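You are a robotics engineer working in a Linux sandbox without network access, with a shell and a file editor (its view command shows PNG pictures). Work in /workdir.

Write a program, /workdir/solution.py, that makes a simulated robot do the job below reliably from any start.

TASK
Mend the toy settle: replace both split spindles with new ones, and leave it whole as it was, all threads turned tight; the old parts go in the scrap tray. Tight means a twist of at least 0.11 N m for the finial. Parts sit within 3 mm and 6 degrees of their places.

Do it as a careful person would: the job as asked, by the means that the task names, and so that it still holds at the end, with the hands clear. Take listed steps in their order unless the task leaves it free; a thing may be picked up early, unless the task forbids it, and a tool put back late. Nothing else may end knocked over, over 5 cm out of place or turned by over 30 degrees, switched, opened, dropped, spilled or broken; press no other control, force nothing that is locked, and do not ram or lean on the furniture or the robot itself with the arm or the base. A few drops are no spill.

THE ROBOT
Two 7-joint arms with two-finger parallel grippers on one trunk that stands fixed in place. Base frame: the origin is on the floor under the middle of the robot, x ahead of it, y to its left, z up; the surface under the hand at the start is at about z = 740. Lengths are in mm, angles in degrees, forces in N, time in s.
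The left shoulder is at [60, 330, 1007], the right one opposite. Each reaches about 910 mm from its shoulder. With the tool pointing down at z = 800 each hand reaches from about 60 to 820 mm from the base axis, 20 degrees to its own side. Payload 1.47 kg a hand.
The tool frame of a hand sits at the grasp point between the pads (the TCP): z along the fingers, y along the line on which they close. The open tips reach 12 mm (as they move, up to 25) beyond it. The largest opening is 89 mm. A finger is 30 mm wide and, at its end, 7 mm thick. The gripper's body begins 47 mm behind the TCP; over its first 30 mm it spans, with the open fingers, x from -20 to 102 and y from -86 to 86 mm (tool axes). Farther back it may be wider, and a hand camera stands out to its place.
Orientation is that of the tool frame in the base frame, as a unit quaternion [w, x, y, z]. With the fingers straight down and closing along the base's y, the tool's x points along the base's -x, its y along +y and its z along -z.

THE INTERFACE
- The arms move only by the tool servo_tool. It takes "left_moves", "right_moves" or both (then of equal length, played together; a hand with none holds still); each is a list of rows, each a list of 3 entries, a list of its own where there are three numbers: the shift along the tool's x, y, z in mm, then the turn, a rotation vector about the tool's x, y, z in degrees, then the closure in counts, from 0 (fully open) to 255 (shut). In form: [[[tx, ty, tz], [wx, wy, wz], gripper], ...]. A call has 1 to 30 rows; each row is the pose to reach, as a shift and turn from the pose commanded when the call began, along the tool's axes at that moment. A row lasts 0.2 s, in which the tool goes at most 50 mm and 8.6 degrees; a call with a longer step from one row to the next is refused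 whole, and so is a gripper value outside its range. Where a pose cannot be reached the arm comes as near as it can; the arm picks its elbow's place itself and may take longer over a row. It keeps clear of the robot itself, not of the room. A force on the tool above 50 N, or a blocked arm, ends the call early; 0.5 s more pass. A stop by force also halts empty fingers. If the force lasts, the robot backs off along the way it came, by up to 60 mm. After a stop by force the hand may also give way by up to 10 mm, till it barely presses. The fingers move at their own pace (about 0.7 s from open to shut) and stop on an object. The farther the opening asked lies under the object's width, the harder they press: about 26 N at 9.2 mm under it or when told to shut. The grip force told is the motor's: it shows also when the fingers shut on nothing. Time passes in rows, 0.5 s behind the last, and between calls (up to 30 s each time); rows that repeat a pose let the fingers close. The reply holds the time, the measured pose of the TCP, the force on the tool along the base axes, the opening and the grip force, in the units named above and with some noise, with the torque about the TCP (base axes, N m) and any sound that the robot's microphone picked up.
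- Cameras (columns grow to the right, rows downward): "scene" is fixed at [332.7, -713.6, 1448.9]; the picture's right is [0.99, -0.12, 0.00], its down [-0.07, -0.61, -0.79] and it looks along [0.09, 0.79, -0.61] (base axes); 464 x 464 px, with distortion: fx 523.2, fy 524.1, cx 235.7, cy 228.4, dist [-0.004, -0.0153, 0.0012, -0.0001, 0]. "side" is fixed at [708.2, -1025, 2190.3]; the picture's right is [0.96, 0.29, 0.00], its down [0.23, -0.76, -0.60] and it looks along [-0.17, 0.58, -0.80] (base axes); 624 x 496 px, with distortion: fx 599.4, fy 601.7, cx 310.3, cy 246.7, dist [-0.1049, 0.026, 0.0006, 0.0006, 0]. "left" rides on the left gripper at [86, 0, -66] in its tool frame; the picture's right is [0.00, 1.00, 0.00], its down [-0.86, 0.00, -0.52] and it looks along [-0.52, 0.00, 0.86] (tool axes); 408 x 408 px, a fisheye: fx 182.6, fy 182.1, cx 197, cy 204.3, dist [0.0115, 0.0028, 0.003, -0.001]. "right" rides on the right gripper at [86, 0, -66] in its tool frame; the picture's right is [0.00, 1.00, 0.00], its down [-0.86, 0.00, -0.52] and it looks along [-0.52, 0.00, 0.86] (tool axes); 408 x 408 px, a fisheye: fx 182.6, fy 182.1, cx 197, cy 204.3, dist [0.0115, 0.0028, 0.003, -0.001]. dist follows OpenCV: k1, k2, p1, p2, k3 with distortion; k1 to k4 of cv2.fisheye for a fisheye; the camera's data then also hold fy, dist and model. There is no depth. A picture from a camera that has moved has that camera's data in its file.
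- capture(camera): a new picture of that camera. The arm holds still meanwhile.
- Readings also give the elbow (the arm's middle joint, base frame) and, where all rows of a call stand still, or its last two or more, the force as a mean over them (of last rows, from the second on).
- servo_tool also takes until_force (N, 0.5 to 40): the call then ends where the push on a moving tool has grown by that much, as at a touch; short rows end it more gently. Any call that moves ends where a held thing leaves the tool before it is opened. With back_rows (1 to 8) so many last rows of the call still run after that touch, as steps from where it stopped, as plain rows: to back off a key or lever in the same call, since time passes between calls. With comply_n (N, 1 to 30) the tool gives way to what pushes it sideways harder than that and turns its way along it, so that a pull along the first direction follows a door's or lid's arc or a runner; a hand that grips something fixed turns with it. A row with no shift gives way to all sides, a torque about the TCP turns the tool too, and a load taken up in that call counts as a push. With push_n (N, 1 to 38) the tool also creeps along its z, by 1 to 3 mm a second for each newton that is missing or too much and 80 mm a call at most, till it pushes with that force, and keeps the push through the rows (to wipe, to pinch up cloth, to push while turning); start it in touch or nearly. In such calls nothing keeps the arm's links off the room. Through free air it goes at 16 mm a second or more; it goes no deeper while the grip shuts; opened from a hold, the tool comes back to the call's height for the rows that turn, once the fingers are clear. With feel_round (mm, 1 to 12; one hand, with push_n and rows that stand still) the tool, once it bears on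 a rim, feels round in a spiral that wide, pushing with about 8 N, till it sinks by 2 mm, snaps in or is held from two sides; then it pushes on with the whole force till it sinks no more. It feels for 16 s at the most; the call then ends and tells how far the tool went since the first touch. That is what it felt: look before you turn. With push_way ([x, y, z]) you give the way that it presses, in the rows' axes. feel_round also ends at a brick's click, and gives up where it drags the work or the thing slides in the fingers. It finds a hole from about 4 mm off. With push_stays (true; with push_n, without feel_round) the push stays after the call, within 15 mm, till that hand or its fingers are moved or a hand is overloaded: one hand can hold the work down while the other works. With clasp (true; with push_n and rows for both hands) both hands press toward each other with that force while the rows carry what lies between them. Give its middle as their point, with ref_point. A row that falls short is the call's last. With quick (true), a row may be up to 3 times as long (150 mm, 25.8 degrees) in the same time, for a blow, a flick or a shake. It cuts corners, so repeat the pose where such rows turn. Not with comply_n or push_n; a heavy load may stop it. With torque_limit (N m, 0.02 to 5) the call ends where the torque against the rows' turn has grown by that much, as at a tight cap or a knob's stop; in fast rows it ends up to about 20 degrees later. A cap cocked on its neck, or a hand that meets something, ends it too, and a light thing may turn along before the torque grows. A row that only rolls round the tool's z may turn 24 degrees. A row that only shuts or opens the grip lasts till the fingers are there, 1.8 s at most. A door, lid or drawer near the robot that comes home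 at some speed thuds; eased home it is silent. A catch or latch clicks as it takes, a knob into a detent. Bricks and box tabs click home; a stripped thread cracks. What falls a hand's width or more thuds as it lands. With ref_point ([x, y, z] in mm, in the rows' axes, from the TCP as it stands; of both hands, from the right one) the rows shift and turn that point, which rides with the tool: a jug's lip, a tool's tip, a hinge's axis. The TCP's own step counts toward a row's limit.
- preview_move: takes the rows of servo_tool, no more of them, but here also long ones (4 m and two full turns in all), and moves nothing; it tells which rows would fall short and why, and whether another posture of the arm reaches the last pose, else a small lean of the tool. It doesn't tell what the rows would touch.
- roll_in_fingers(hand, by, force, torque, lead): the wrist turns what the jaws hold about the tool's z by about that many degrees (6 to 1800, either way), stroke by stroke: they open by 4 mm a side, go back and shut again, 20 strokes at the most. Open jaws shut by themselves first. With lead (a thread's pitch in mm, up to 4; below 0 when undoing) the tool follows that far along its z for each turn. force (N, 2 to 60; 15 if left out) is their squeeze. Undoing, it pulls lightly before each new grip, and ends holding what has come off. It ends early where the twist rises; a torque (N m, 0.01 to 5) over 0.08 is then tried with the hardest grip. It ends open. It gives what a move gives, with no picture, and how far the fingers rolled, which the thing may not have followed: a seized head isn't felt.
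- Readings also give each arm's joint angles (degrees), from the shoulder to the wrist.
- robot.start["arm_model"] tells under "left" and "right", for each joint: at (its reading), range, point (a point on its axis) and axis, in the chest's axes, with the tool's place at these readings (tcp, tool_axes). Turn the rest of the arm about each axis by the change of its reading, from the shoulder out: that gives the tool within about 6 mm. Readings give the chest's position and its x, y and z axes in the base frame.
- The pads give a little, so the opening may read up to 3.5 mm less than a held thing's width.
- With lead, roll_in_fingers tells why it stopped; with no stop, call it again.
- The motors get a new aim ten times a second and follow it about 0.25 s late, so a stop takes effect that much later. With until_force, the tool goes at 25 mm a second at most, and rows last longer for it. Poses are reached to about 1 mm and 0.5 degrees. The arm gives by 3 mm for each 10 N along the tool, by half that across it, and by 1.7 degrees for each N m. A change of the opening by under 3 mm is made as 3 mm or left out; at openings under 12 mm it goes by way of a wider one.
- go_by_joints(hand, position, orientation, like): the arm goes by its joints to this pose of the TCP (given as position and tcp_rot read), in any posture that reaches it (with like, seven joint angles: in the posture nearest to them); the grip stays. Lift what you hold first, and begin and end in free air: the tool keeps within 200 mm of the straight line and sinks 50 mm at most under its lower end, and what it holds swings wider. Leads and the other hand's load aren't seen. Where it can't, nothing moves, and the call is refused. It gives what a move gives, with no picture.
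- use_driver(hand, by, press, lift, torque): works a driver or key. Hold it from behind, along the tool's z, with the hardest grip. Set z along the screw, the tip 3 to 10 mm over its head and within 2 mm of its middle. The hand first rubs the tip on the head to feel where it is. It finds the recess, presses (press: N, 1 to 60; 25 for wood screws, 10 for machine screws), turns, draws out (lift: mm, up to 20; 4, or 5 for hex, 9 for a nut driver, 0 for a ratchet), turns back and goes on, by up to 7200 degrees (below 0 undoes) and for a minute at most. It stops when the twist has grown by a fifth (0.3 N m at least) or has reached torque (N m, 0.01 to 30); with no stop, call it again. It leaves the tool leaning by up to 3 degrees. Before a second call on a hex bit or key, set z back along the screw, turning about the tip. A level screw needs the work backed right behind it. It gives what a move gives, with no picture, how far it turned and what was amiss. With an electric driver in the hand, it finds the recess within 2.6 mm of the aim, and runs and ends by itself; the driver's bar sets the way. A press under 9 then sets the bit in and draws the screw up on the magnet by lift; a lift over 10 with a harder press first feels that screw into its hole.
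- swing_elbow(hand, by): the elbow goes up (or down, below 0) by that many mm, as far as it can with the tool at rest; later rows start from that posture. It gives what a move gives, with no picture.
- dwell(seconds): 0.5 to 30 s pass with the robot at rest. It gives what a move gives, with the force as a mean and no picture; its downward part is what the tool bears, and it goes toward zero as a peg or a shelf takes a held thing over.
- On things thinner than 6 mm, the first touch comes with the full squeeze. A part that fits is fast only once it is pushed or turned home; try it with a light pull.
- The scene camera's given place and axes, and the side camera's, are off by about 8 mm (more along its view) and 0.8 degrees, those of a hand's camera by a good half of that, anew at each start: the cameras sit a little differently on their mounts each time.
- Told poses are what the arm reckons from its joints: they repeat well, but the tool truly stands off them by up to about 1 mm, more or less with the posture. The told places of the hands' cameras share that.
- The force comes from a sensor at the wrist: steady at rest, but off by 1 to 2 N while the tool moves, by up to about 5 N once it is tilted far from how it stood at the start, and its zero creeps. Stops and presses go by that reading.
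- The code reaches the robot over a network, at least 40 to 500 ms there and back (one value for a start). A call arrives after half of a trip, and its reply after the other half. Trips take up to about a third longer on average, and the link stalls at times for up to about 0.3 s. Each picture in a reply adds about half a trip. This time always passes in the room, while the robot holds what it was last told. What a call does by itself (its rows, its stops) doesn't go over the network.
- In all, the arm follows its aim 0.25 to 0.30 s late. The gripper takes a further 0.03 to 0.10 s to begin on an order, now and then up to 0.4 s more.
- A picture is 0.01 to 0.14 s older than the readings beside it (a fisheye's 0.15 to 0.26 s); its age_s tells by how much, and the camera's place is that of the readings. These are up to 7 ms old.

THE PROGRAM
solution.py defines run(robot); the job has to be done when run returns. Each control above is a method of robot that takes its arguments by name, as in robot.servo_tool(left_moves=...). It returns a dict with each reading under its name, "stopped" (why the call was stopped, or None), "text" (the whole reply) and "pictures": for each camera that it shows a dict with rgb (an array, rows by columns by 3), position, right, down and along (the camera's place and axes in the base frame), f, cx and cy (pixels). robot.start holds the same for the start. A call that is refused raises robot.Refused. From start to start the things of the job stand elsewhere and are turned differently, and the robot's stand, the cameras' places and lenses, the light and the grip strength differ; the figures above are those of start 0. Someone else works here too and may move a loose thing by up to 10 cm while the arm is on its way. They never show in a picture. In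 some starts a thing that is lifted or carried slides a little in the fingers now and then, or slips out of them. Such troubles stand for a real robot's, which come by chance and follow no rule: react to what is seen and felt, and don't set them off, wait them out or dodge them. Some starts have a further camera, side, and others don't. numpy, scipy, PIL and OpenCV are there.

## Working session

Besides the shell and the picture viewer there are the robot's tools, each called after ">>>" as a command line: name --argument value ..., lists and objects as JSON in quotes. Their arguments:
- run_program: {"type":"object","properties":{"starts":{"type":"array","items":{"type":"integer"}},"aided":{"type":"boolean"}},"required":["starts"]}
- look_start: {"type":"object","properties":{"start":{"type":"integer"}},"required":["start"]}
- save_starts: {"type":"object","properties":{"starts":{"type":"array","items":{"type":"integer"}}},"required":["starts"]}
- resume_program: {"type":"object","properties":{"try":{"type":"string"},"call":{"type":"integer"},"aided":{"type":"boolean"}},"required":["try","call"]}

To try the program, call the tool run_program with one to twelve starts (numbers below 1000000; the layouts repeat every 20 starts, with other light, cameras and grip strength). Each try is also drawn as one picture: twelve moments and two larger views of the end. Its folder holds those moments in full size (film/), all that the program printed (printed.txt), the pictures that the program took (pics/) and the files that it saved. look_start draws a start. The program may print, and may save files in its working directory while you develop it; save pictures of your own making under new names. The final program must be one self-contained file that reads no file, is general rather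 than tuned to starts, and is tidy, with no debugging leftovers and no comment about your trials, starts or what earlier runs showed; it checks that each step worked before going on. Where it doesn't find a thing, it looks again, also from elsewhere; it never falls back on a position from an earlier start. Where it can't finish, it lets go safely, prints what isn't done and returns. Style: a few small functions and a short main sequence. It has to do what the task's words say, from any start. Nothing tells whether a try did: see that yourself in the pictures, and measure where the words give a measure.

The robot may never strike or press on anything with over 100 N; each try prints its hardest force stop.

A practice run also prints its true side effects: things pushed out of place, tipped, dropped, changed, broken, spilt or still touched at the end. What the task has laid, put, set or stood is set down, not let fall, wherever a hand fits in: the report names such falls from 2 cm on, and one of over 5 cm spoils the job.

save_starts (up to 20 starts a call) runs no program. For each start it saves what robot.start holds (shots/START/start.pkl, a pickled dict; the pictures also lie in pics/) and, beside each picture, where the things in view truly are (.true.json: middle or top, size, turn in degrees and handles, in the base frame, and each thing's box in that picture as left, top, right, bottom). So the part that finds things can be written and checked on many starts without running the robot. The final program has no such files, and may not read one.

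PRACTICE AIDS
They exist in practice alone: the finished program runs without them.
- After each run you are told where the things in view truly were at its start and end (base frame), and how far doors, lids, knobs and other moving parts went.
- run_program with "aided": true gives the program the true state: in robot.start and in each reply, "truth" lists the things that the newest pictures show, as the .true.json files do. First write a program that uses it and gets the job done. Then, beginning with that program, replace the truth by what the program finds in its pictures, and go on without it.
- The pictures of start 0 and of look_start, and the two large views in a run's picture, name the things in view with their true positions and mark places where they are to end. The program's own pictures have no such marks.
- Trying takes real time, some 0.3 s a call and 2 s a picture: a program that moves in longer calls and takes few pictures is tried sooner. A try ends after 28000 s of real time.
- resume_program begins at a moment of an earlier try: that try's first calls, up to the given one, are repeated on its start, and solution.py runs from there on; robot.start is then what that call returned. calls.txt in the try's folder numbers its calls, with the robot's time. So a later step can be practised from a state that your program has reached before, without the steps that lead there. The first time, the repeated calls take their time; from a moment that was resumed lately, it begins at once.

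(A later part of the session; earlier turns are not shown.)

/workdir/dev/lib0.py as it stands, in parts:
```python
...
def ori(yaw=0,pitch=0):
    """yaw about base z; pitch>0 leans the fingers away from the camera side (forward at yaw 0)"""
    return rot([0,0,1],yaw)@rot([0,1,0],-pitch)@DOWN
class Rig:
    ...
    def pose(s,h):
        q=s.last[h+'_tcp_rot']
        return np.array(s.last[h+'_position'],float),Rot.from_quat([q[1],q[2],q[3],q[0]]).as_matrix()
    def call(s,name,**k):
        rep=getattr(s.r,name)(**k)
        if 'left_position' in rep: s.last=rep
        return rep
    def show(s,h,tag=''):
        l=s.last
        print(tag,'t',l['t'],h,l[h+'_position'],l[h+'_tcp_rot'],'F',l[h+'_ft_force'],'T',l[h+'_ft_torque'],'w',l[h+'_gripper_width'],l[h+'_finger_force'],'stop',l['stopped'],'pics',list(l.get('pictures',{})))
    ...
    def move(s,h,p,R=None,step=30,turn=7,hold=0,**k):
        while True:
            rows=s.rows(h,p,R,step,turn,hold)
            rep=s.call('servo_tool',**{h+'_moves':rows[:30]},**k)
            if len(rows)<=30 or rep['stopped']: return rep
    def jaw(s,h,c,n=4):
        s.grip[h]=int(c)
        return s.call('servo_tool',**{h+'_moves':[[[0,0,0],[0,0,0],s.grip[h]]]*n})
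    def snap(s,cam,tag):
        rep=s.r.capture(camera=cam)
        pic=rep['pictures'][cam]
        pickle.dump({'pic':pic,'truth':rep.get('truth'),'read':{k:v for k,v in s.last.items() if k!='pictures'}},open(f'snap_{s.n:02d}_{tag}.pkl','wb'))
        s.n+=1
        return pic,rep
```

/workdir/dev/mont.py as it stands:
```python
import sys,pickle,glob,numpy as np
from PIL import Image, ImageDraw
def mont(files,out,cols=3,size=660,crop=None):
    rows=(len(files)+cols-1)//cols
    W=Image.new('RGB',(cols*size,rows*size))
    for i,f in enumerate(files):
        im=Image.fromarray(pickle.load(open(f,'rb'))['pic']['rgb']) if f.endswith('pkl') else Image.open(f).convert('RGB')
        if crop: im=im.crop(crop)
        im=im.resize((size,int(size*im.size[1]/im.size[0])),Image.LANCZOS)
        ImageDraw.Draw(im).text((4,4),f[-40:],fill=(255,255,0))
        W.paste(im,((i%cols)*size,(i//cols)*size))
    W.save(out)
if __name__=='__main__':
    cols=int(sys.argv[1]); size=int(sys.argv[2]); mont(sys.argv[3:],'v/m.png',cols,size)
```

View /workdir/v/m.png

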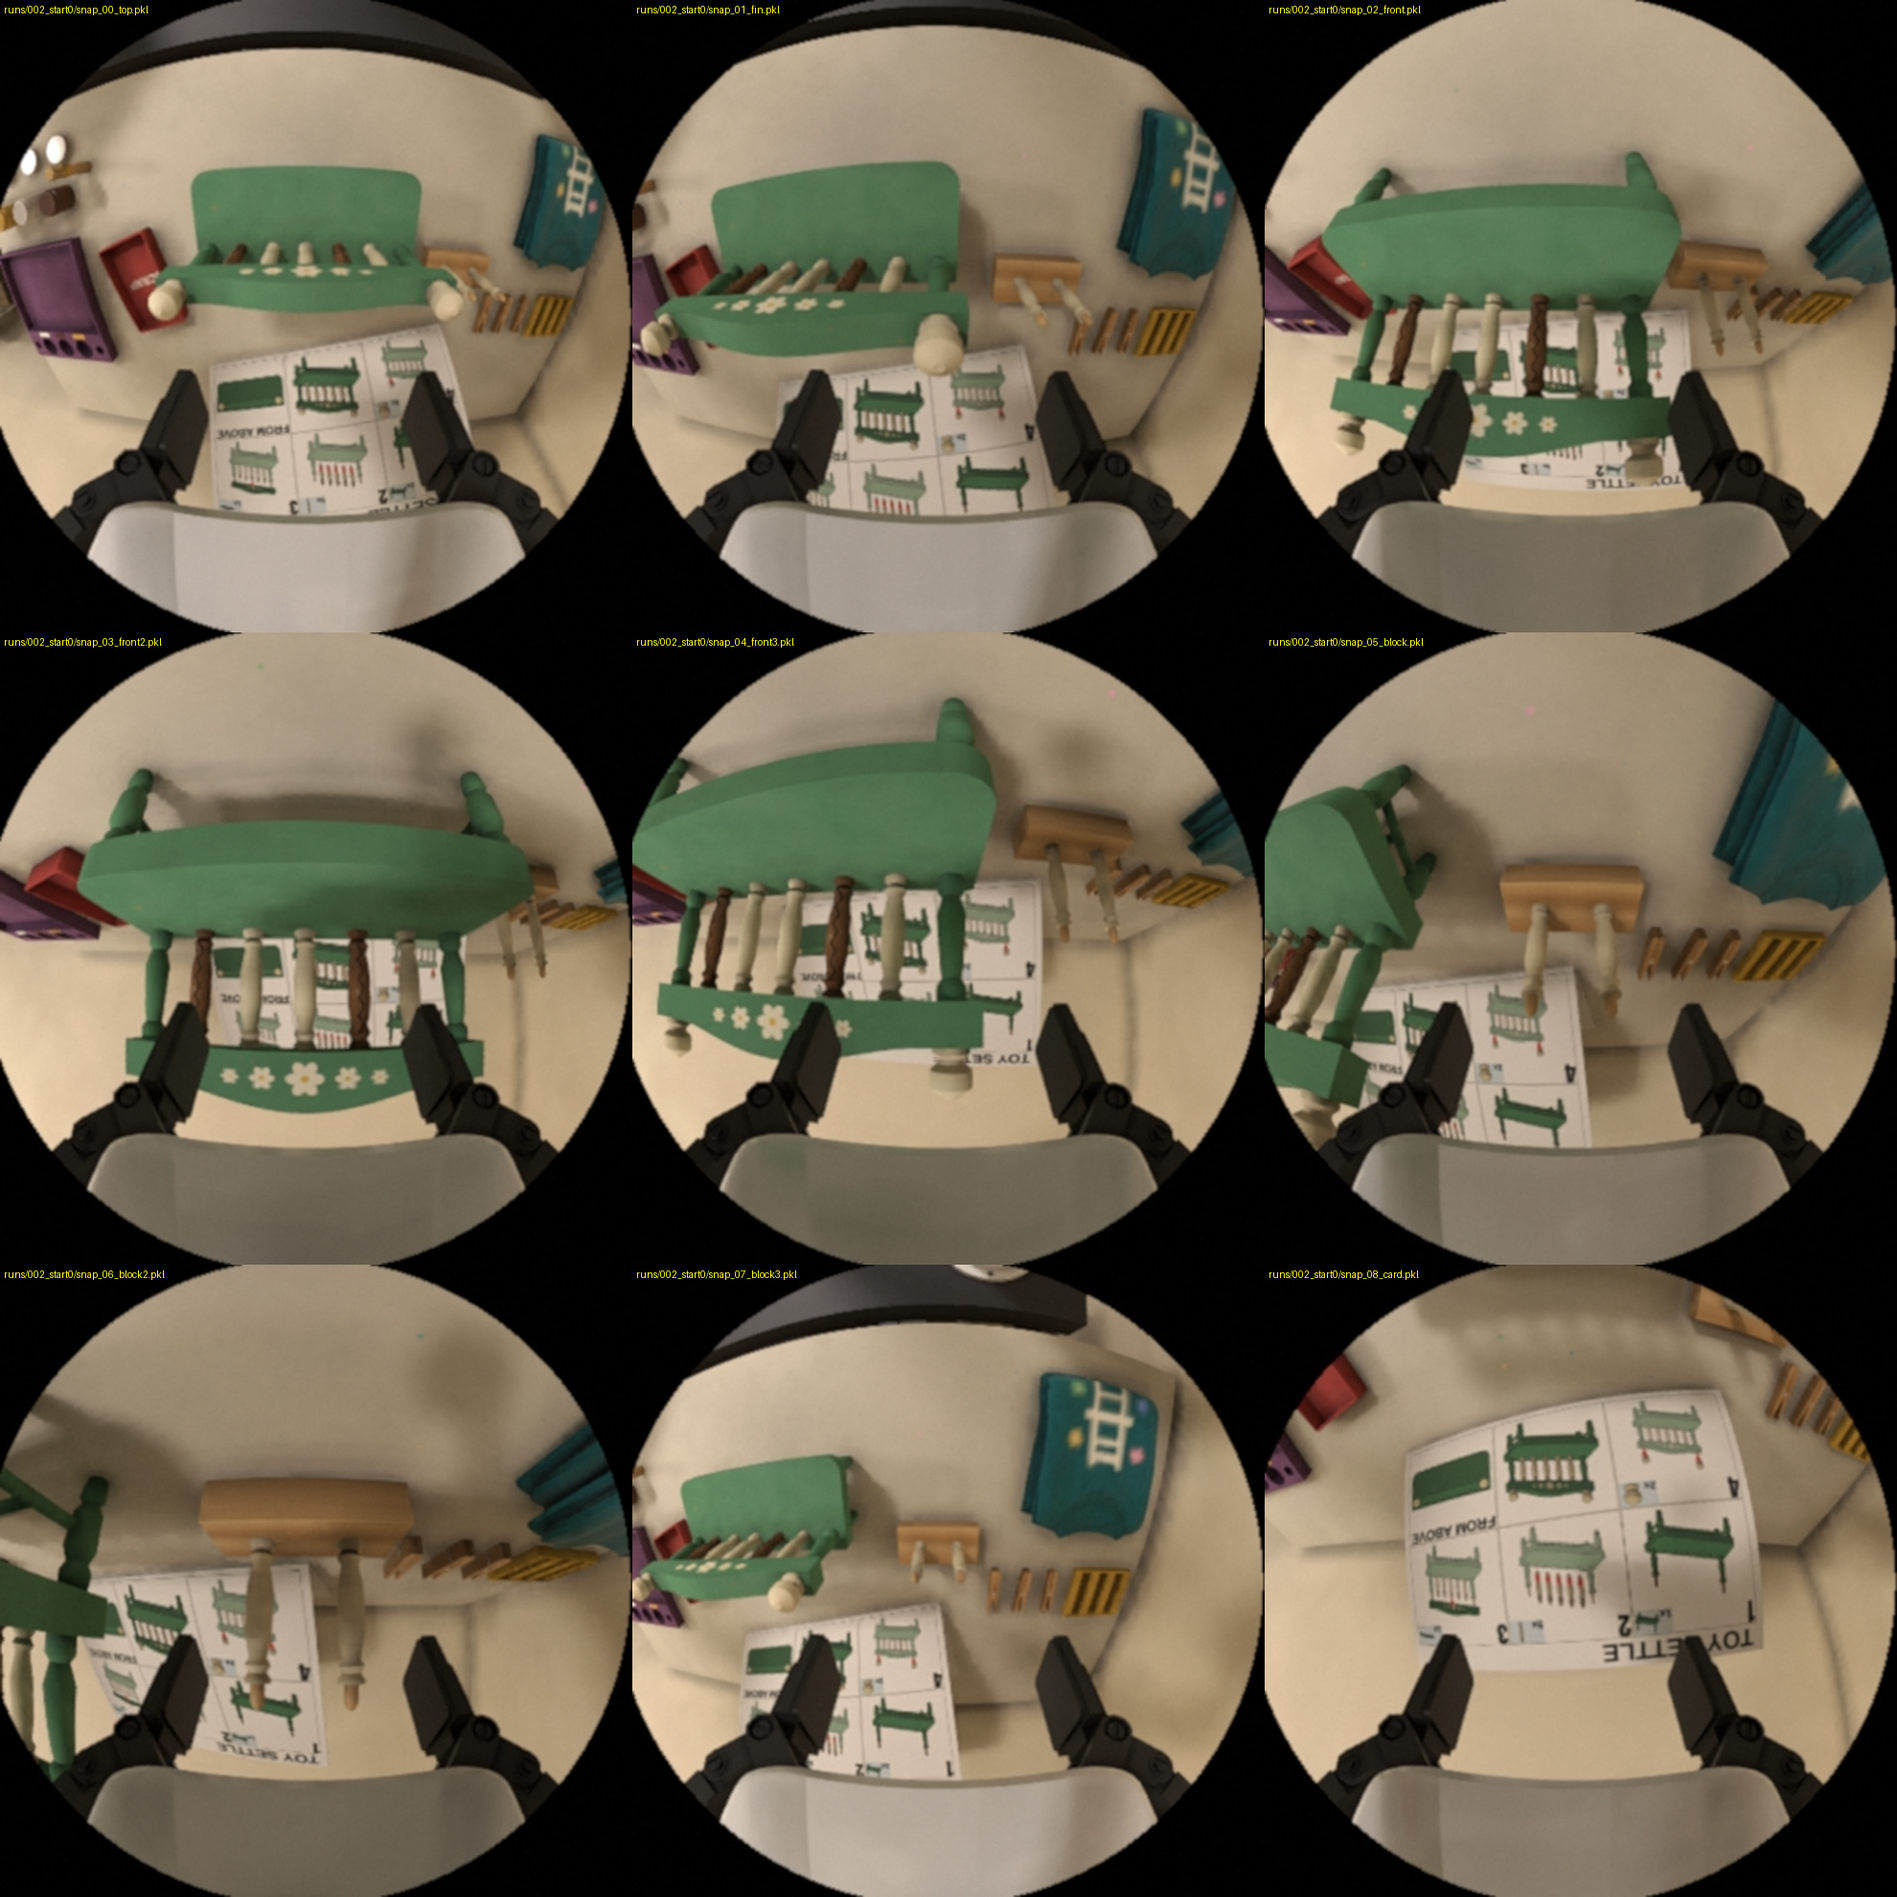

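```bash
cd /workdir; cat > dev/cam.py <<'EOF'
import numpy as np, cv2, pickle
from PIL import Image, ImageDraw
def project(pic,P):
    P=np.asarray(P,float)
    d=P-np.asarray(pic['position'])
    x=d@np.asarray(pic['right']); y=d@np.asarray(pic['down']); z=d@np.asarray(pic['along'])
    k=pic['dist']
    if pic['model']=='fisheye':
        r=np.hypot(x,y)+1e-9; t=np.arctan2(r,z); t2=t*t
        s=t*(1+t2*(k[0]+t2*(k[1]+t2*(k[2]+t2*k[3]))))/r
        u,v=x*s,y*s
    else:
        x=x/z;y=y/z;r2=x*x+y*y; s=1+r2*(k[0]+r2*(k[1]+r2*k[4]))
        u=x*s+2*k[2]*x*y+k[3]*(r2+2*x*x); v=y*s+k[2]*(r2+2*y*y)+2*k[3]*x*y
    return np.stack([pic['f']*u+pic['cx'],pic['fy']*v+pic['cy']],-1)
def rect(pic,o,a,b,ra,rb,s=4):
    A,B=np.meshgrid(np.arange(ra[0],ra[1],np.sign(ra[1]-ra[0])/s),np.arange(rb[0],rb[1],np.sign(rb[1]-rb[0])/s))
    P=np.array(o,float)+A[...,None]*np.array(a,float)+B[...,None]*np.array(b,float)
    uv=project(pic,P).astype(np.float32)
    return cv2.remap(pic['rgb'],uv[...,0],uv[...,1],cv2.INTER_CUBIC)
def grid(im,ra,rb,s,step=10,gain=1.4):
    im=Image.fromarray(np.clip(im*gain,0,255).astype(np.uint8)); d=ImageDraw.Draw(im,'RGBA')
    for a in range(int(min(ra))//step*step,int(max(ra))+1,step):
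        x=abs(a-ra[0])*s
        if min(ra)<=a<=max(ra): d.line([x,0,x,im.size[1]],fill=(0,0,255,50)); d.text((x+1,0),str(a),fill=(255,0,0))
    for b in range(int(min(rb))//step*step,int(max(rb))+1,step):
        y=abs(b-rb[0])*s
        if min(rb)<=b<=max(rb): d.line([0,y,im.size[0],y],fill=(0,0,255,50)); d.text((0,y+1),str(b),fill=(255,0,0))
    return im
def load(f): return pickle.load(open(f,'rb'))
EOF
cd dev; python3 -c "
from cam import *
p=load('../runs/002_start0/snap_04_front3.pkl')['pic']
ra,rb=(200,-20),(980,790)
grid(rect(p,[446,0,0],[0,1,0],[0,0,1],ra,rb,7),ra,rb,7).save('../v/a.png')
p=load('../runs/002_start0/snap_06_block2.pkl')['pic']
ra,rb=(340,200),(880,730)
grid(rect(p,[490,0,0],[0,1,0],[0,0,1],ra,rb,8),ra,rb,8,gain=1.6).save('../v/b.png')
"
```

```text
(no output)
```

View /workdir/v/a.png

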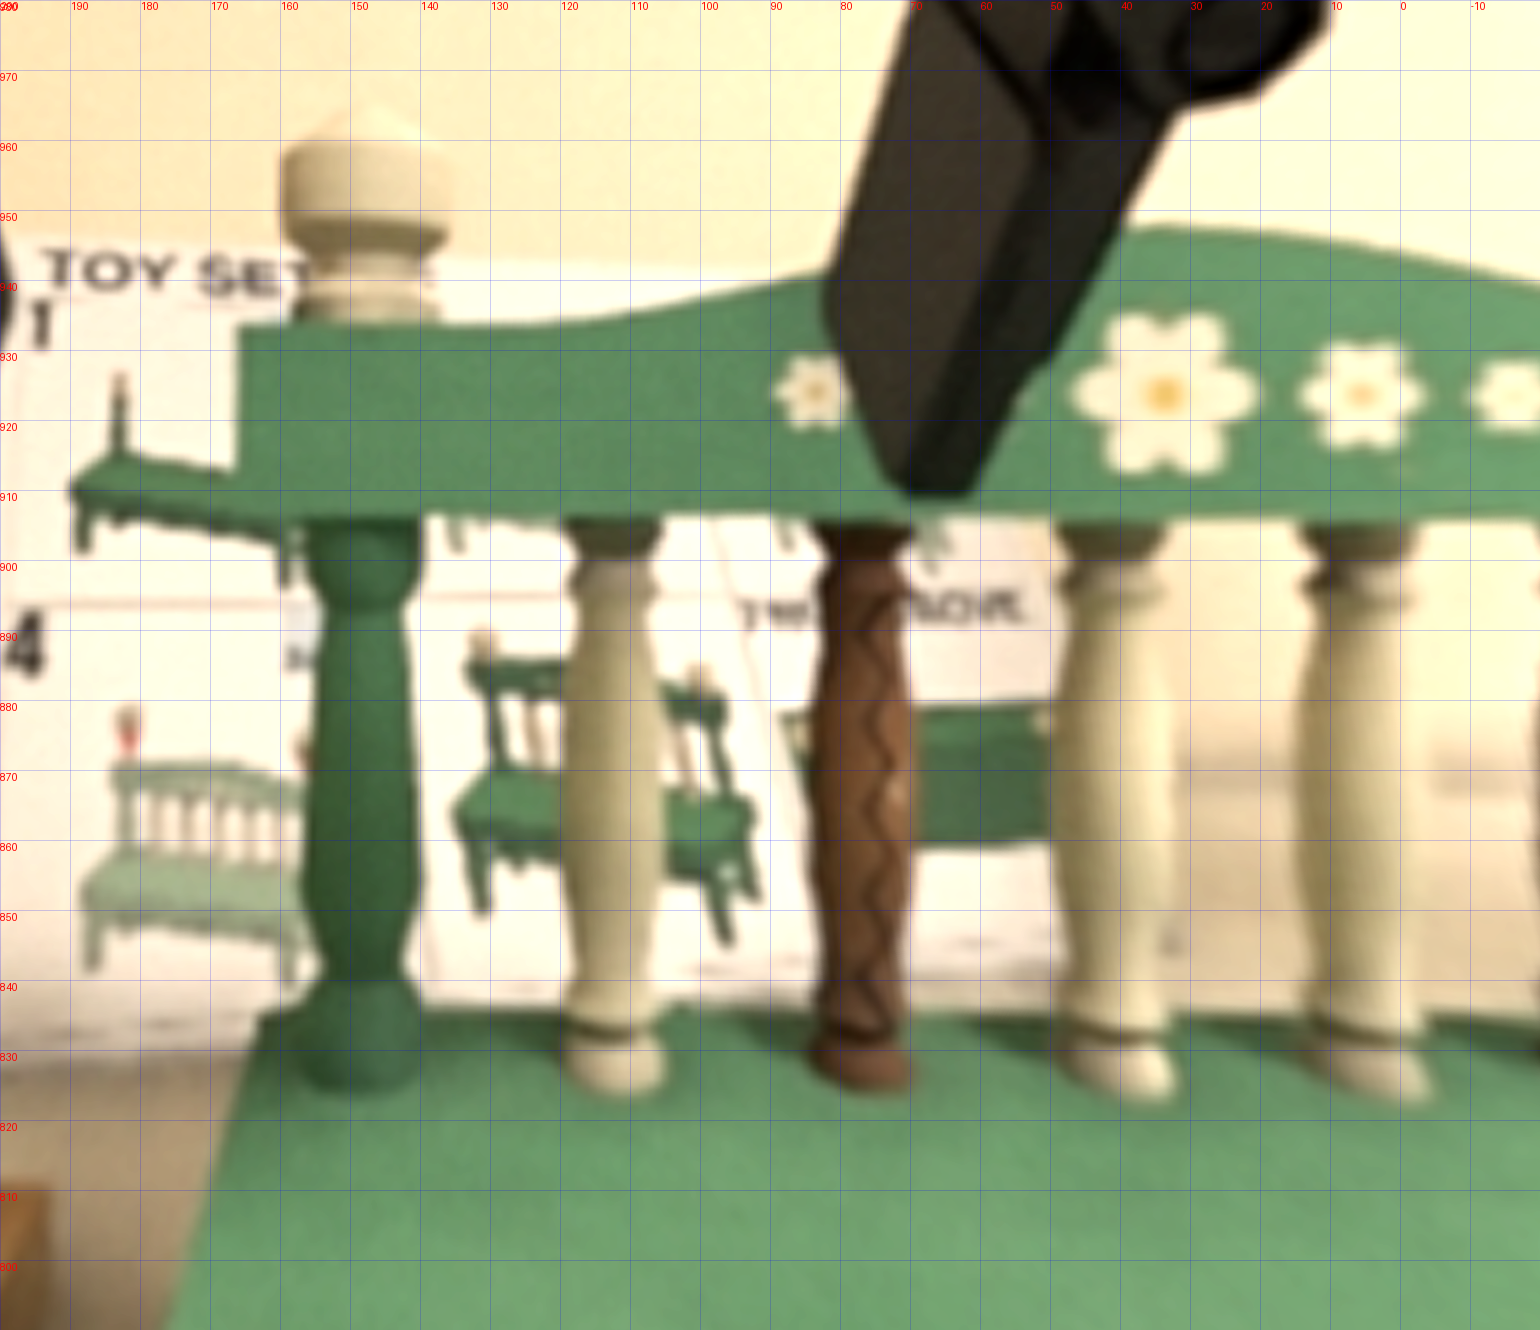

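View /workdir/v/b.png

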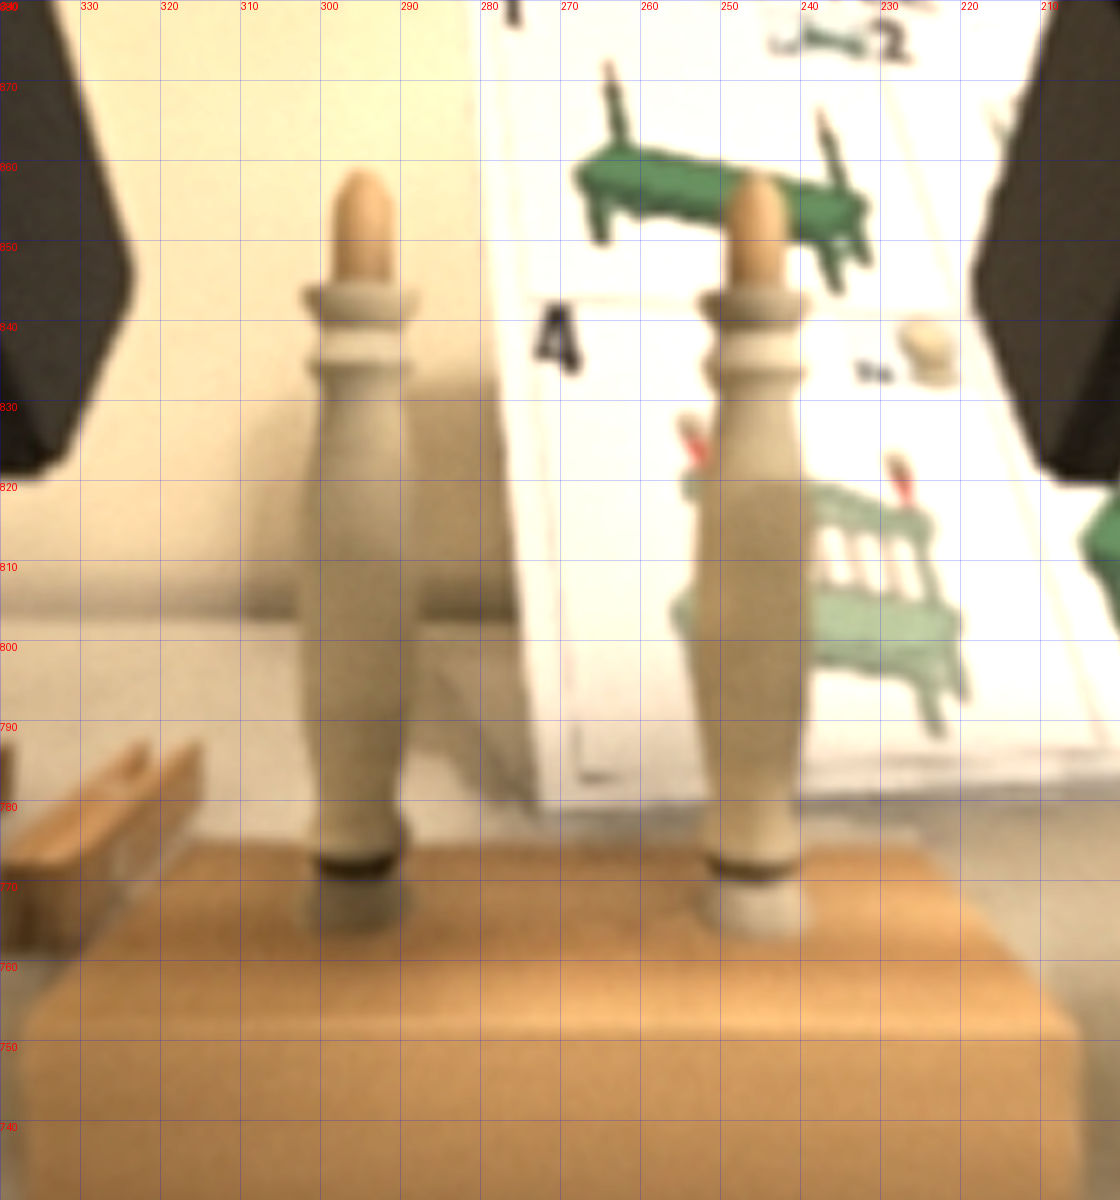

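```bash
cd /workdir; cat >> dev/lib0.py <<'EOF'
def tr(rep,name):
    return [t for t in rep['truth'] if t['name']==name]
def ptruth(rep,*names):
    for t in rep['truth']:
        if t['name'] in names: print('   ',t['name'],t['centre'],t['yaw'],t['tilt'],{k:v for k,v in t.items() if k not in('name','centre','yaw','tilt','size','box','foot_top_z')})
def brief(rep):
    print('   >>',' | '.join(l for l in rep['text'].split('\n') if not any(l.startswith(k) for k in('left_','right_','chest','t:'))))
EOF
cat > dev/e2.py <<'EOF'
def run(robot):
    g=Rig(robot)
    g.move('left',[330,300,1150],ori())
    h='right'
    g.move(h,[290,-150,900],ori())
    for c in (0,100,150,180,210,255):
        g.move(h,[290,-150,775],ori())
        g.jaw(h,c)
        g.move(h,[290,-150,745],ori(),step=2,until_force=3,back_rows=None) if False else g.move(h,[290,-150,745],ori(),step=2,until_force=3)
        g.show(h,'touch %d'%c); brief(g.last)
    g.move(h,[290,-150,1030],ori())
    g.jaw(h,120)
    g.move(h,[446,-68,1030],ori(),hold=1); g.show(h)
    g.move(h,[446,-68,966],ori(),step=15,hold=1); g.show(h)
    g.move(h,[446,-68,966],ori(),step=15,hold=1); g.show(h)
    pic,rep=g.snap(h,'a')
    for i in range(4):
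        rep=g.call('roll_in_fingers',hand=h,by=-360,force=30,lead=-2); g.show(h); brief(rep)
        pic,r2=g.snap(h,'roll'); ptruth(r2,'finial','toy settle seat','crest rail')
        if rep[h+'_finger_force']>5: break
    g.snap('scene','s')
EOF
cat dev/lib0.py dev/e2.py > solution.py
```

```text
(no output)
```

>>> run_program --starts '[0]' --aided true

```text
start 0: the program ran to its end; ended at 180 s after 35 calls; force stops 0; side effects: none; picture: runs/003_start0/film.png
truly, at the start (base frame, mm): toy settle seat middle [410.0, 40.0, 841.0], turned -90.0 degrees; cream spindle middle [446.0, 112.0, 867.0], turned -90.0 degrees; cream spindle middle [490.0, 295.0, 805.0], turned -90.0 degrees; cream spindle middle [446.0, 40.0, 867.0], turned -90.0 degrees; cream spindle middle [446.0, 4.0, 867.0], turned -90.0 degrees; cream spindle middle [490.0, 245.0, 805.0], turned -90.0 degrees; crest rail middle [446.0, 40.0, 928.0], turned -90.0 degrees; finial middle [446.0, 148.0, 950.0], turned -90.0 degrees; finial middle [446.0, -68.0, 950.0], turned -90.0 degrees; split spindle middle [446.0, 76.0, 867.0], turned -90.0 degrees; split spindle middle [446.0, -32.0, 867.0], turned -90.0 degrees; scrap top [517.0, -221.0, 745.0], turned -75.0 degrees; stubby wax brush middle [315.0, -300.0, 783.0], turned -90.0 degrees; spindle block middle [490.0, 270.0, 753.0], turned -90.0 degrees; scrap tray middle [517.0, -221.0, 755.0], turned -75.0 degrees
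truly, at the end (base frame, mm): toy settle seat middle [410.0, 40.0, 841.0], turned -90.0 degrees; cream spindle middle [446.0, 111.0, 867.0], turned -90.0 degrees; cream spindle middle [490.0, 295.0, 805.0], turned -90.0 degrees; cream spindle middle [446.0, 39.0, 867.0], turned -90.0 degrees; cream spindle middle [446.0, 3.0, 867.0], turned -90.0 degrees; cream spindle middle [490.0, 245.0, 805.0], turned -90.0 degrees; crest rail middle [446.0, 39.0, 928.0], turned -90.0 degrees; finial middle [446.0, 147.0, 950.0], turned -90.0 degrees; finial middle [445.0, -69.0, 954.0], turned -91.0 degrees; split spindle middle [446.0, 75.0, 867.0], turned -90.0 degrees; split spindle middle [445.0, -33.0, 867.0], turned -90.0 degrees; scrap top [517.0, -221.0, 745.0], turned -75.0 degrees; scrap tray middle [517.0, -221.0, 755.0], turned -75.0 degrees; stubby wax brush middle [315.0, -300.0, 783.0], turned -90.0 degrees; leaflet middle [739.0, 90.0, 873.0], turned -77.0 degrees; brown wax pot middle [355.0, -360.0, 766.0], turned -90.0 degrees
changed by as much as was asked; the commanded pose now lies on the row's line, as far along as the tool got
touch 255 t 35.0 right [290.4, -149.7, 764.3] [0.0, -0.001, 1.0, 0.0] F [0.2, -0.1, 0.7] T [-0.06, 0.02, 0.01] w 0.0 21.3 stop stopped in row 8 (right hand): the force on the tool changed by as much as was asked; the commanded pose now lies on the row's line, as far along as the tool got pics []
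   >> right joints allow a turn about the tool's z of: [320.0, -40.0] | stopped in row 8 (right hand): the force on the tool changed by as much as was asked; the commanded pose now lies on the row's line, as far along as the tool got
 t 41.4 right [446.1, -68.4, 1029.6] [0.001, -0.001, 1.0, 0.0] F [-0.3, 0.4, -0.2] T [-0.07, -0.05, 0.0] w 47.2 0.1 stop None pics []
 t 43.3 right [445.8, -68.3, 965.9] [-0.003, -0.001, 1.0, 0.002] F [-0.2, 0.7, -0.2] T [-0.12, -0.03, 0.0] w 47.2 0.1 stop None pics []
 t 44.4 right [446.2, -67.8, 965.8] [-0.001, 0.003, 1.0, -0.001] F [-0.3, 0.4, 0.3] T [-0.06, -0.04, 0.0] w 47.2 0.1 stop None pics []
 t 77.9 right [447.3, -68.2, 967.0] [0.002, 0.004, 1.0, 0.002] F [-0.3, 0.3, 0.0] T [-0.06, -0.06, -0.01] w 37.1 0.2 stop None pics []
   >> fingers rolled: -360.0 | strokes: 3
    toy settle seat [411.0, 40.0, 841.0] -90.0 0 {}
    crest rail [447.0, 40.0, 928.0] -90.0 0 {}
    finial [446.0, 148.0, 950.0] -90.0 0 {}
    finial [447.0, -68.0, 951.0] -90.0 0 {}
 t 112.2 right [447.7, -68.3, 969.0] [0.0, 0.0, 1.0, 0.002] F [-0.3, 0.4, 0.4] T [-0.07, -0.04, -0.01] w 36.4 0.0 stop None pics []
   >> fingers rolled: -360.0 | strokes: 3
    toy settle seat [411.0, 40.0, 841.0] -90.0 0 {}
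    crest rail [447.0, 40.0, 928.0] -90.0 0 {}
    finial [446.0, 148.0, 950.0] -90.0 0 {}
    finial [447.0, -68.0, 952.0] -90.0 0 {}
 t 145.9 right [446.4, -68.1, 970.5] [-0.003, 0.003, 1.0, -0.003] F [-0.3, 0.5, 0.0] T [-0.09, -0.06, -0.01] w 37.1 0.0 stop None pics []
   >> fingers rolled: -360.0 | strokes: 3
    toy settle seat [411.0, 40.0, 841.0] -90.0 0 {}
    crest rail [447.0, 40.0, 928.0] -90.0 0 {}
    finial [447.0, 148.0, 950.0] -90.0 0 {}
    finial [447.0, -68.0, 953.0] -91.0 0 {}
 t 179.8 right [444.2, -68.3, 971.5] [0.0, 0.004, 1.0, -0.001] F [0.0, 0.4, 0.1] T [-0.07, -0.01, -0.01] w 37.1 0.0 stop None pics []
   >> fingers rolled: -360.0 | strokes: 3
    toy settle seat [410.0, 40.0, 841.0] -90.0 0 {}
    crest rail [446.0, 39.0, 928.0] -90.0 0 {}
    finial [446.0, 147.0, 950.0] -90.0 0 {}
    finial [445.0, -69.0, 954.0] -91.0 0 {}
```

```bash
cd /workdir; cut -c1-260 runs/003_start0/printed.txt | head -14; cat runs/003_start0/calls.txt | tail -14; python3 dev/mont.py 3 640 runs/003_start0/snap*.pkl
```

```text
touch 0 t 11.1 right [289.7, -149.5, 752.3] [0.0, 0.0, 1.0, 0.0] F [-0.4, 0.0, 0.4] T [0.0, -0.06, 0.0] w 88.9 0.0 stop stopped in row 14 (right hand): the force on the tool changed by as much as was asked; the commanded pose now lies on the row's line, as far
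   >> right joints allow a turn about the tool's z of: [310.0, -40.0] | stopped in row 14 (right hand): the force on the tool changed by as much as was asked; the commanded pose now lies on the row's line, as far along as the tool got
touch 100 t 16.2 right [289.8, -150.0, 762.2] [0.0, 0.0, 1.0, 0.0] F [0.1, -0.1, 1.3] T [-0.01, -0.03, 0.01] w 53.9 0.0 stop stopped in row 9 (right hand): the force on the tool changed by as much as was asked; the commanded pose now lies on the row's line, as
   >> right joints allow a turn about the tool's z of: [320.0, -40.0] | stopped in row 9 (right hand): the force on the tool changed by as much as was asked; the commanded pose now lies on the row's line, as far along as the tool got
touch 150 t 21.0 right [290.2, -149.9, 764.5] [0.0, 0.0, 1.0, 0.0] F [-0.4, 0.2, 1.0] T [-0.03, -0.06, 0.01] w 36.8 0.0 stop stopped in row 8 (right hand): the force on the tool changed by as much as was asked; the commanded pose now lies on the row's line, as
   >> right joints allow a turn about the tool's z of: [320.0, -40.0] | stopped in row 8 (right hand): the force on the tool changed by as much as was asked; the commanded pose now lies on the row's line, as far along as the tool got
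touch 180 t 25.6 right [290.4, -150.3, 765.4] [0.0, 0.0, 1.0, 0.0] F [0.2, 0.3, 0.5] T [-0.05, 0.01, 0.01] w 25.9 0.1 stop stopped in row 7 (right hand): the force on the tool changed by as much as was asked; the commanded pose now lies on the row's line, as f
   >> right joints allow a turn about the tool's z of: [320.0, -40.0] | stopped in row 7 (right hand): the force on the tool changed by as much as was asked; the commanded pose now lies on the row's line, as far along as the tool got
touch 210 t 30.2 right [289.9, -149.6, 765.5] [0.0, 0.0, 1.0, 0.0] F [0.2, 0.1, 0.7] T [-0.05, 0.0, 0.01] w 16.1 0.1 stop stopped in row 7 (right hand): the force on the tool changed by as much as was asked; the commanded pose now lies on the row's line, as fa
   >> right joints allow a turn about the tool's z of: [320.0, -40.0] | stopped in row 7 (right hand): the force on the tool changed by as much as was asked; the commanded pose now lies on the row's line, as far along as the tool got
touch 255 t 35.0 right [290.4, -149.7, 764.3] [0.0, -0.001, 1.0, 0.0] F [0.2, -0.1, 0.7] T [-0.06, 0.02, 0.01] w 0.0 21.3 stop stopped in row 8 (right hand): the force on the tool changed by as much as was asked; the commanded pose now lies on the row's line, 
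   >> right joints allow a turn about the tool's z of: [320.0, -40.0] | stopped in row 8 (right hand): the force on the tool changed by as much as was asked; the commanded pose now lies on the row's line, as far along as the tool got
 t 41.4 right [446.1, -68.4, 1029.6] [0.001, -0.001, 1.0, 0.0] F [-0.3, 0.4, -0.2] T [-0.07, -0.05, 0.0] w 47.2 0.1 stop None pics []
 t 43.3 right [445.8, -68.3, 965.9] [-0.003, -0.001, 1.0, 0.002] F [-0.2, 0.7, -0.2] T [-0.12, -0.03, 0.0] w 47.2 0.1 stop None pics []
22 39.3 s servo_tool
23 41.4 s servo_tool
24 43.3 s servo_tool
25 44.4 s servo_tool
26 44.5 s capture
27 77.9 s roll_in_fingers
28 78.0 s capture
29 112.2 s roll_in_fingers
30 112.4 s capture
31 145.9 s roll_in_fingers
32 146.0 s capture
33 179.8 s roll_in_fingers
34 179.9 s capture
35 180.1 s capture
```

View /workdir/v/m.png

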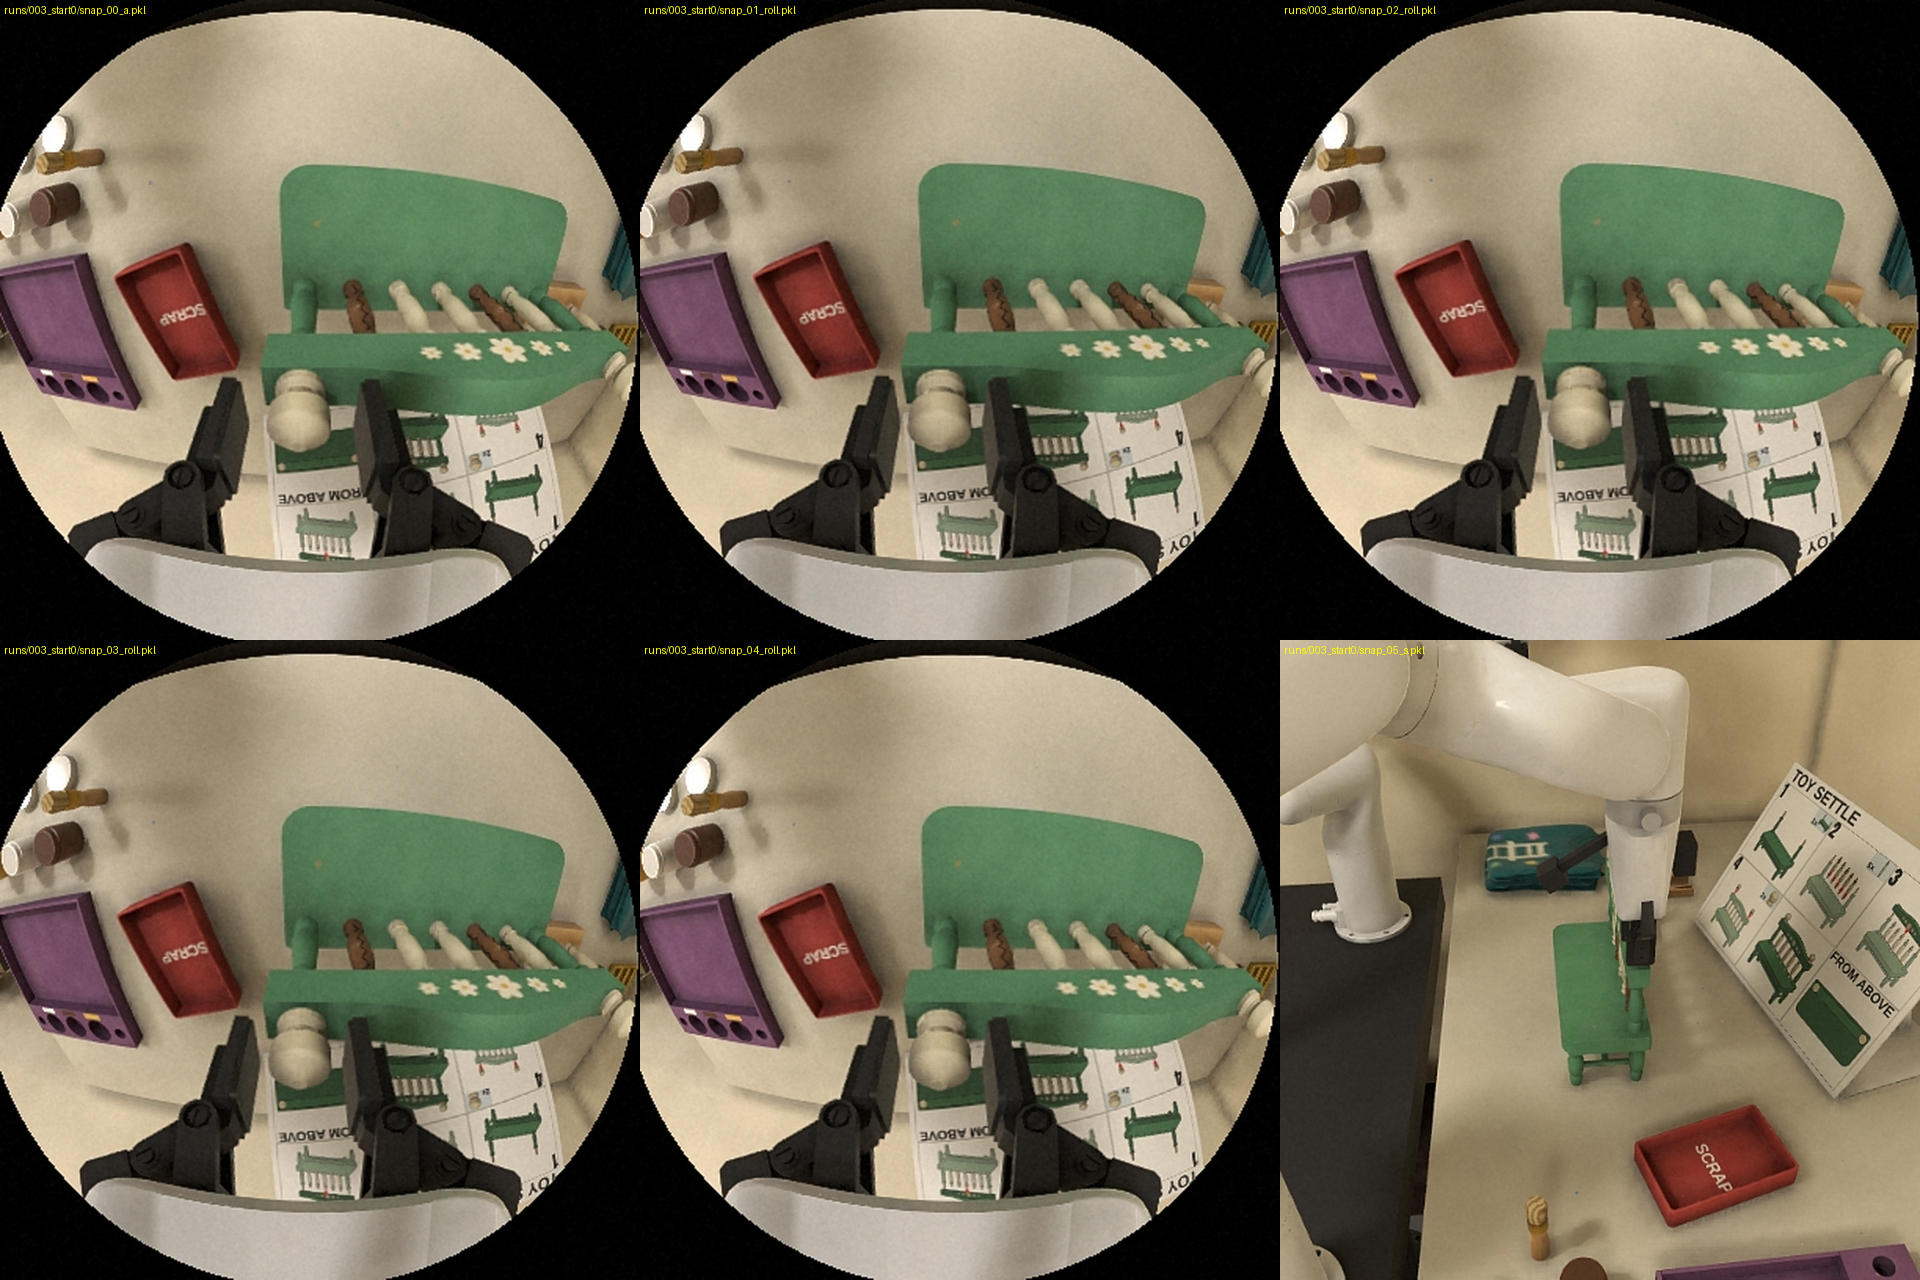

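```bash
cd /workdir; cat > dev/e3.py <<'EOF'
def run(robot):
    g=Rig(robot)
    h='right'
    g.last=robot.dwell(seconds=0.5)
    for i in range(6):
        rep=g.call('roll_in_fingers',hand=h,by=-360,force=30,lead=-1); g.show(h); brief(rep)
        pic,r2=g.snap(h,'roll'); ptruth(r2,'finial','toy settle seat','crest rail')
        if rep[h+'_finger_force']>5: break
    g.grip[h]=255
    p,R=g.pose(h)
    g.move(h,p+[0,0,15],step=3); g.show(h)
    pic,r2=g.snap(h,'up'); ptruth(r2,'finial','toy settle seat','crest rail')
    g.move(h,p+[0,0,45],step=10); g.show(h)
    pic,r2=g.snap(h,'up'); ptruth(r2,'finial','toy settle seat','crest rail')
    g.snap('scene','s')
    g.move('left',[370,60,960],ori(-45,60)); g.show('left'); g.snap('left','a')
    g.move('left',[350,150,1100],ori(0,0)); g.show('left')
    for i in range(4):
        g.call('servo_tool',left_moves=[[[0,0,0],[0,0,0],0]]); g.show('left','zero')
    for i in range(4):
        g.call('servo_tool',left_moves=[[[0.5,0,0],[0,0,0],0]]); g.show('left','half')
    for i in range(6):
        g.call('servo_tool',left_moves=[[[20*(-1)**i,0,0],[0,0,0],0]]); g.show('left','20')
    for i in range(6):
        g.call('servo_tool',left_moves=[[[20*(-1)**i,0,0],[0,0,0],0]]*4); g.show('left','20x4')
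EOF
cat dev/lib0.py dev/e3.py > solution.py
```

```text
(no output)
```

>>> resume_program --try "003_start0" --call 35 --aided true

```text
start 0: the program ran to its end; ended at 295 s after 35 calls; force stops 0; side effects: ws finial1 is still touched; picture: runs/004_start0/film.png
truly, at the start (base frame, mm): toy settle seat middle [410.0, 40.0, 841.0], turned -90.0 degrees; cream spindle middle [446.0, 112.0, 867.0], turned -90.0 degrees; cream spindle middle [490.0, 295.0, 805.0], turned -90.0 degrees; cream spindle middle [446.0, 40.0, 867.0], turned -90.0 degrees; cream spindle middle [446.0, 4.0, 867.0], turned -90.0 degrees; cream spindle middle [490.0, 245.0, 805.0], turned -90.0 degrees; crest rail middle [446.0, 40.0, 928.0], turned -90.0 degrees; finial middle [446.0, 148.0, 950.0], turned -90.0 degrees; finial middle [446.0, -68.0, 950.0], turned -90.0 degrees; split spindle middle [446.0, 76.0, 867.0], turned -90.0 degrees; split spindle middle [446.0, -32.0, 867.0], turned -90.0 degrees; scrap top [517.0, -221.0, 745.0], turned -75.0 degrees; stubby wax brush middle [315.0, -300.0, 783.0], turned -90.0 degrees; spindle block middle [490.0, 270.0, 753.0], turned -90.0 degrees; scrap tray middle [517.0, -221.0, 755.0], turned -75.0 degrees
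truly, at the end (base frame, mm): toy settle seat middle [410.0, 39.0, 841.0], turned -91.0 degrees; cream spindle middle [447.0, 110.0, 867.0], turned -91.0 degrees; cream spindle middle [490.0, 295.0, 805.0], turned -90.0 degrees; cream spindle middle [446.0, 38.0, 867.0], turned -91.0 degrees; cream spindle middle [445.0, 2.0, 867.0], turned -91.0 degrees; cream spindle middle [490.0, 245.0, 805.0], turned -90.0 degrees; crest rail middle [446.0, 39.0, 928.0], turned -91.0 degrees; finial middle [447.0, 147.0, 950.0], turned -91.0 degrees; finial middle [444.0, -69.0, 1006.0], turned 98.0 degrees; split spindle middle [446.0, 74.0, 867.0], turned -91.0 degrees; split spindle middle [445.0, -33.0, 867.0], turned -91.0 degrees; scrap top [517.0, -221.0, 745.0], turned -75.0 degrees; scrap tray middle [517.0, -221.0, 755.0], turned -75.0 degrees; stubby wax brush middle [315.0, -300.0, 783.0], turned -90.0 degrees; leaflet middle [739.0, 90.0, 873.0], turned -77.0 degrees; spindle block middle [490.0, 270.0, 753.0], turned -90.0 degrees
 276.1 left [350.3, 150.2, 1100.2] [0.003, -0.003, 1.0, -0.001] F [-0.1, 0.6, -0.4] T [-0.07, -0.02, 0.0] w 88.9 0.0 stop None pics []
zero t 277.0 left [350.3, 150.2, 1100.2] [0.003, -0.003, 1.0, -0.001] F [-0.2, 0.4, -0.5] T [-0.06, -0.04, 0.01] w 88.9 0.1 stop None pics []
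half t 277.9 left [350.3, 150.2, 1100.2] [0.003, -0.003, 1.0, -0.001] F [-0.3, 0.6, -0.4] T [-0.08, -0.04, 0.01] w 88.9 0.0 stop None pics []
half t 278.8 left [349.2, 150.2, 1100.1] [0.003, -0.003, 1.0, -0.001] F [0.0, 0.3, -0.3] T [-0.05, -0.01, 0.01] w 88.9 0.1 stop None pics []
half t 279.7 left [349.2, 150.2, 1100.1] [0.003, -0.003, 1.0, -0.001] F [0.0, 0.3, -0.5] T [-0.04, 0.0, 0.01] w 88.9 0.1 stop None pics []
half t 280.6 left [348.2, 150.4, 1100.1] [0.003, -0.003, 1.0, -0.001] F [0.4, 0.4, -0.7] T [-0.05, 0.06, 0.02] w 88.9 0.1 stop None pics []
20 t 281.4 left [328.7, 150.4, 1099.9] [0.003, -0.003, 1.0, -0.001] F [-0.3, 0.5, -0.5] T [-0.07, -0.03, 0.0] w 88.9 0.0 stop None pics []
20 t 282.3 left [348.8, 150.2, 1099.8] [0.002, -0.003, 1.0, -0.001] F [0.0, 0.0, -0.5] T [0.0, 0.01, 0.0] w 88.9 0.0 stop None pics []
20 t 283.1 left [328.2, 150.2, 1099.7] [0.003, -0.003, 1.0, -0.001] F [-0.4, 0.5, -0.7] T [-0.05, -0.05, 0.01] w 88.9 0.1 stop None pics []
20 t 284.2 left [349.1, 150.0, 1099.8] [0.002, -0.003, 1.0, -0.001] F [0.0, 0.3, -0.3] T [-0.04, 0.01, 0.0] w 88.9 0.1 stop None pics []
20 t 285.1 left [328.0, 150.0, 1100.1] [0.003, -0.003, 1.0, -0.002] F [0.0, 0.0, -0.2] T [0.0, 0.01, 0.01] w 88.9 0.0 stop None pics []
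20 t 285.9 left [348.6, 150.4, 1099.8] [0.002, -0.003, 1.0, -0.001] F [0.2, 0.4, -0.7] T [-0.05, 0.03, 0.0] w 88.9 0.1 stop None pics []
20x4 t 287.4 left [328.6, 150.1, 1099.9] [0.003, -0.003, 1.0, -0.001] F [0.0, 0.4, -0.6] T [-0.06, 0.0, 0.01] w 88.9 0.0 stop None pics []
20x4 t 288.9 left [348.5, 150.1, 1100.1] [0.003, -0.003, 1.0, -0.001] F [0.0, 0.7, -0.5] T [-0.1, 0.01, 0.01] w 88.9 0.1 stop None pics []
20x4 t 290.4 left [328.7, 149.8, 1100.2] [0.003, -0.003, 1.0, -0.001] F [0.3, 0.2, -0.3] T [-0.02, 0.05, 0.0] w 88.9 0.1 stop None pics []
20x4 t 291.8 left [348.8, 149.8, 1099.8] [0.003, -0.003, 1.0, -0.001] F [-0.1, -0.2, -0.7] T [0.03, 0.0, 0.01] w 88.9 0.0 stop None pics []
20x4 t 293.3 left [328.3, 150.3, 1099.9] [0.003, -0.003, 1.0, -0.001] F [0.1, 0.1, -0.5] T [0.0, 0.02, 0.01] w 88.9 0.0 stop None pics []
20x4 t 294.8 left [348.3, 150.4, 1099.8] [0.003, -0.003, 1.0, -0.001] F [-0.3, 0.2, -0.4] T [-0.03, -0.04, 0.01] w 88.9 0.0 stop None pics []
```

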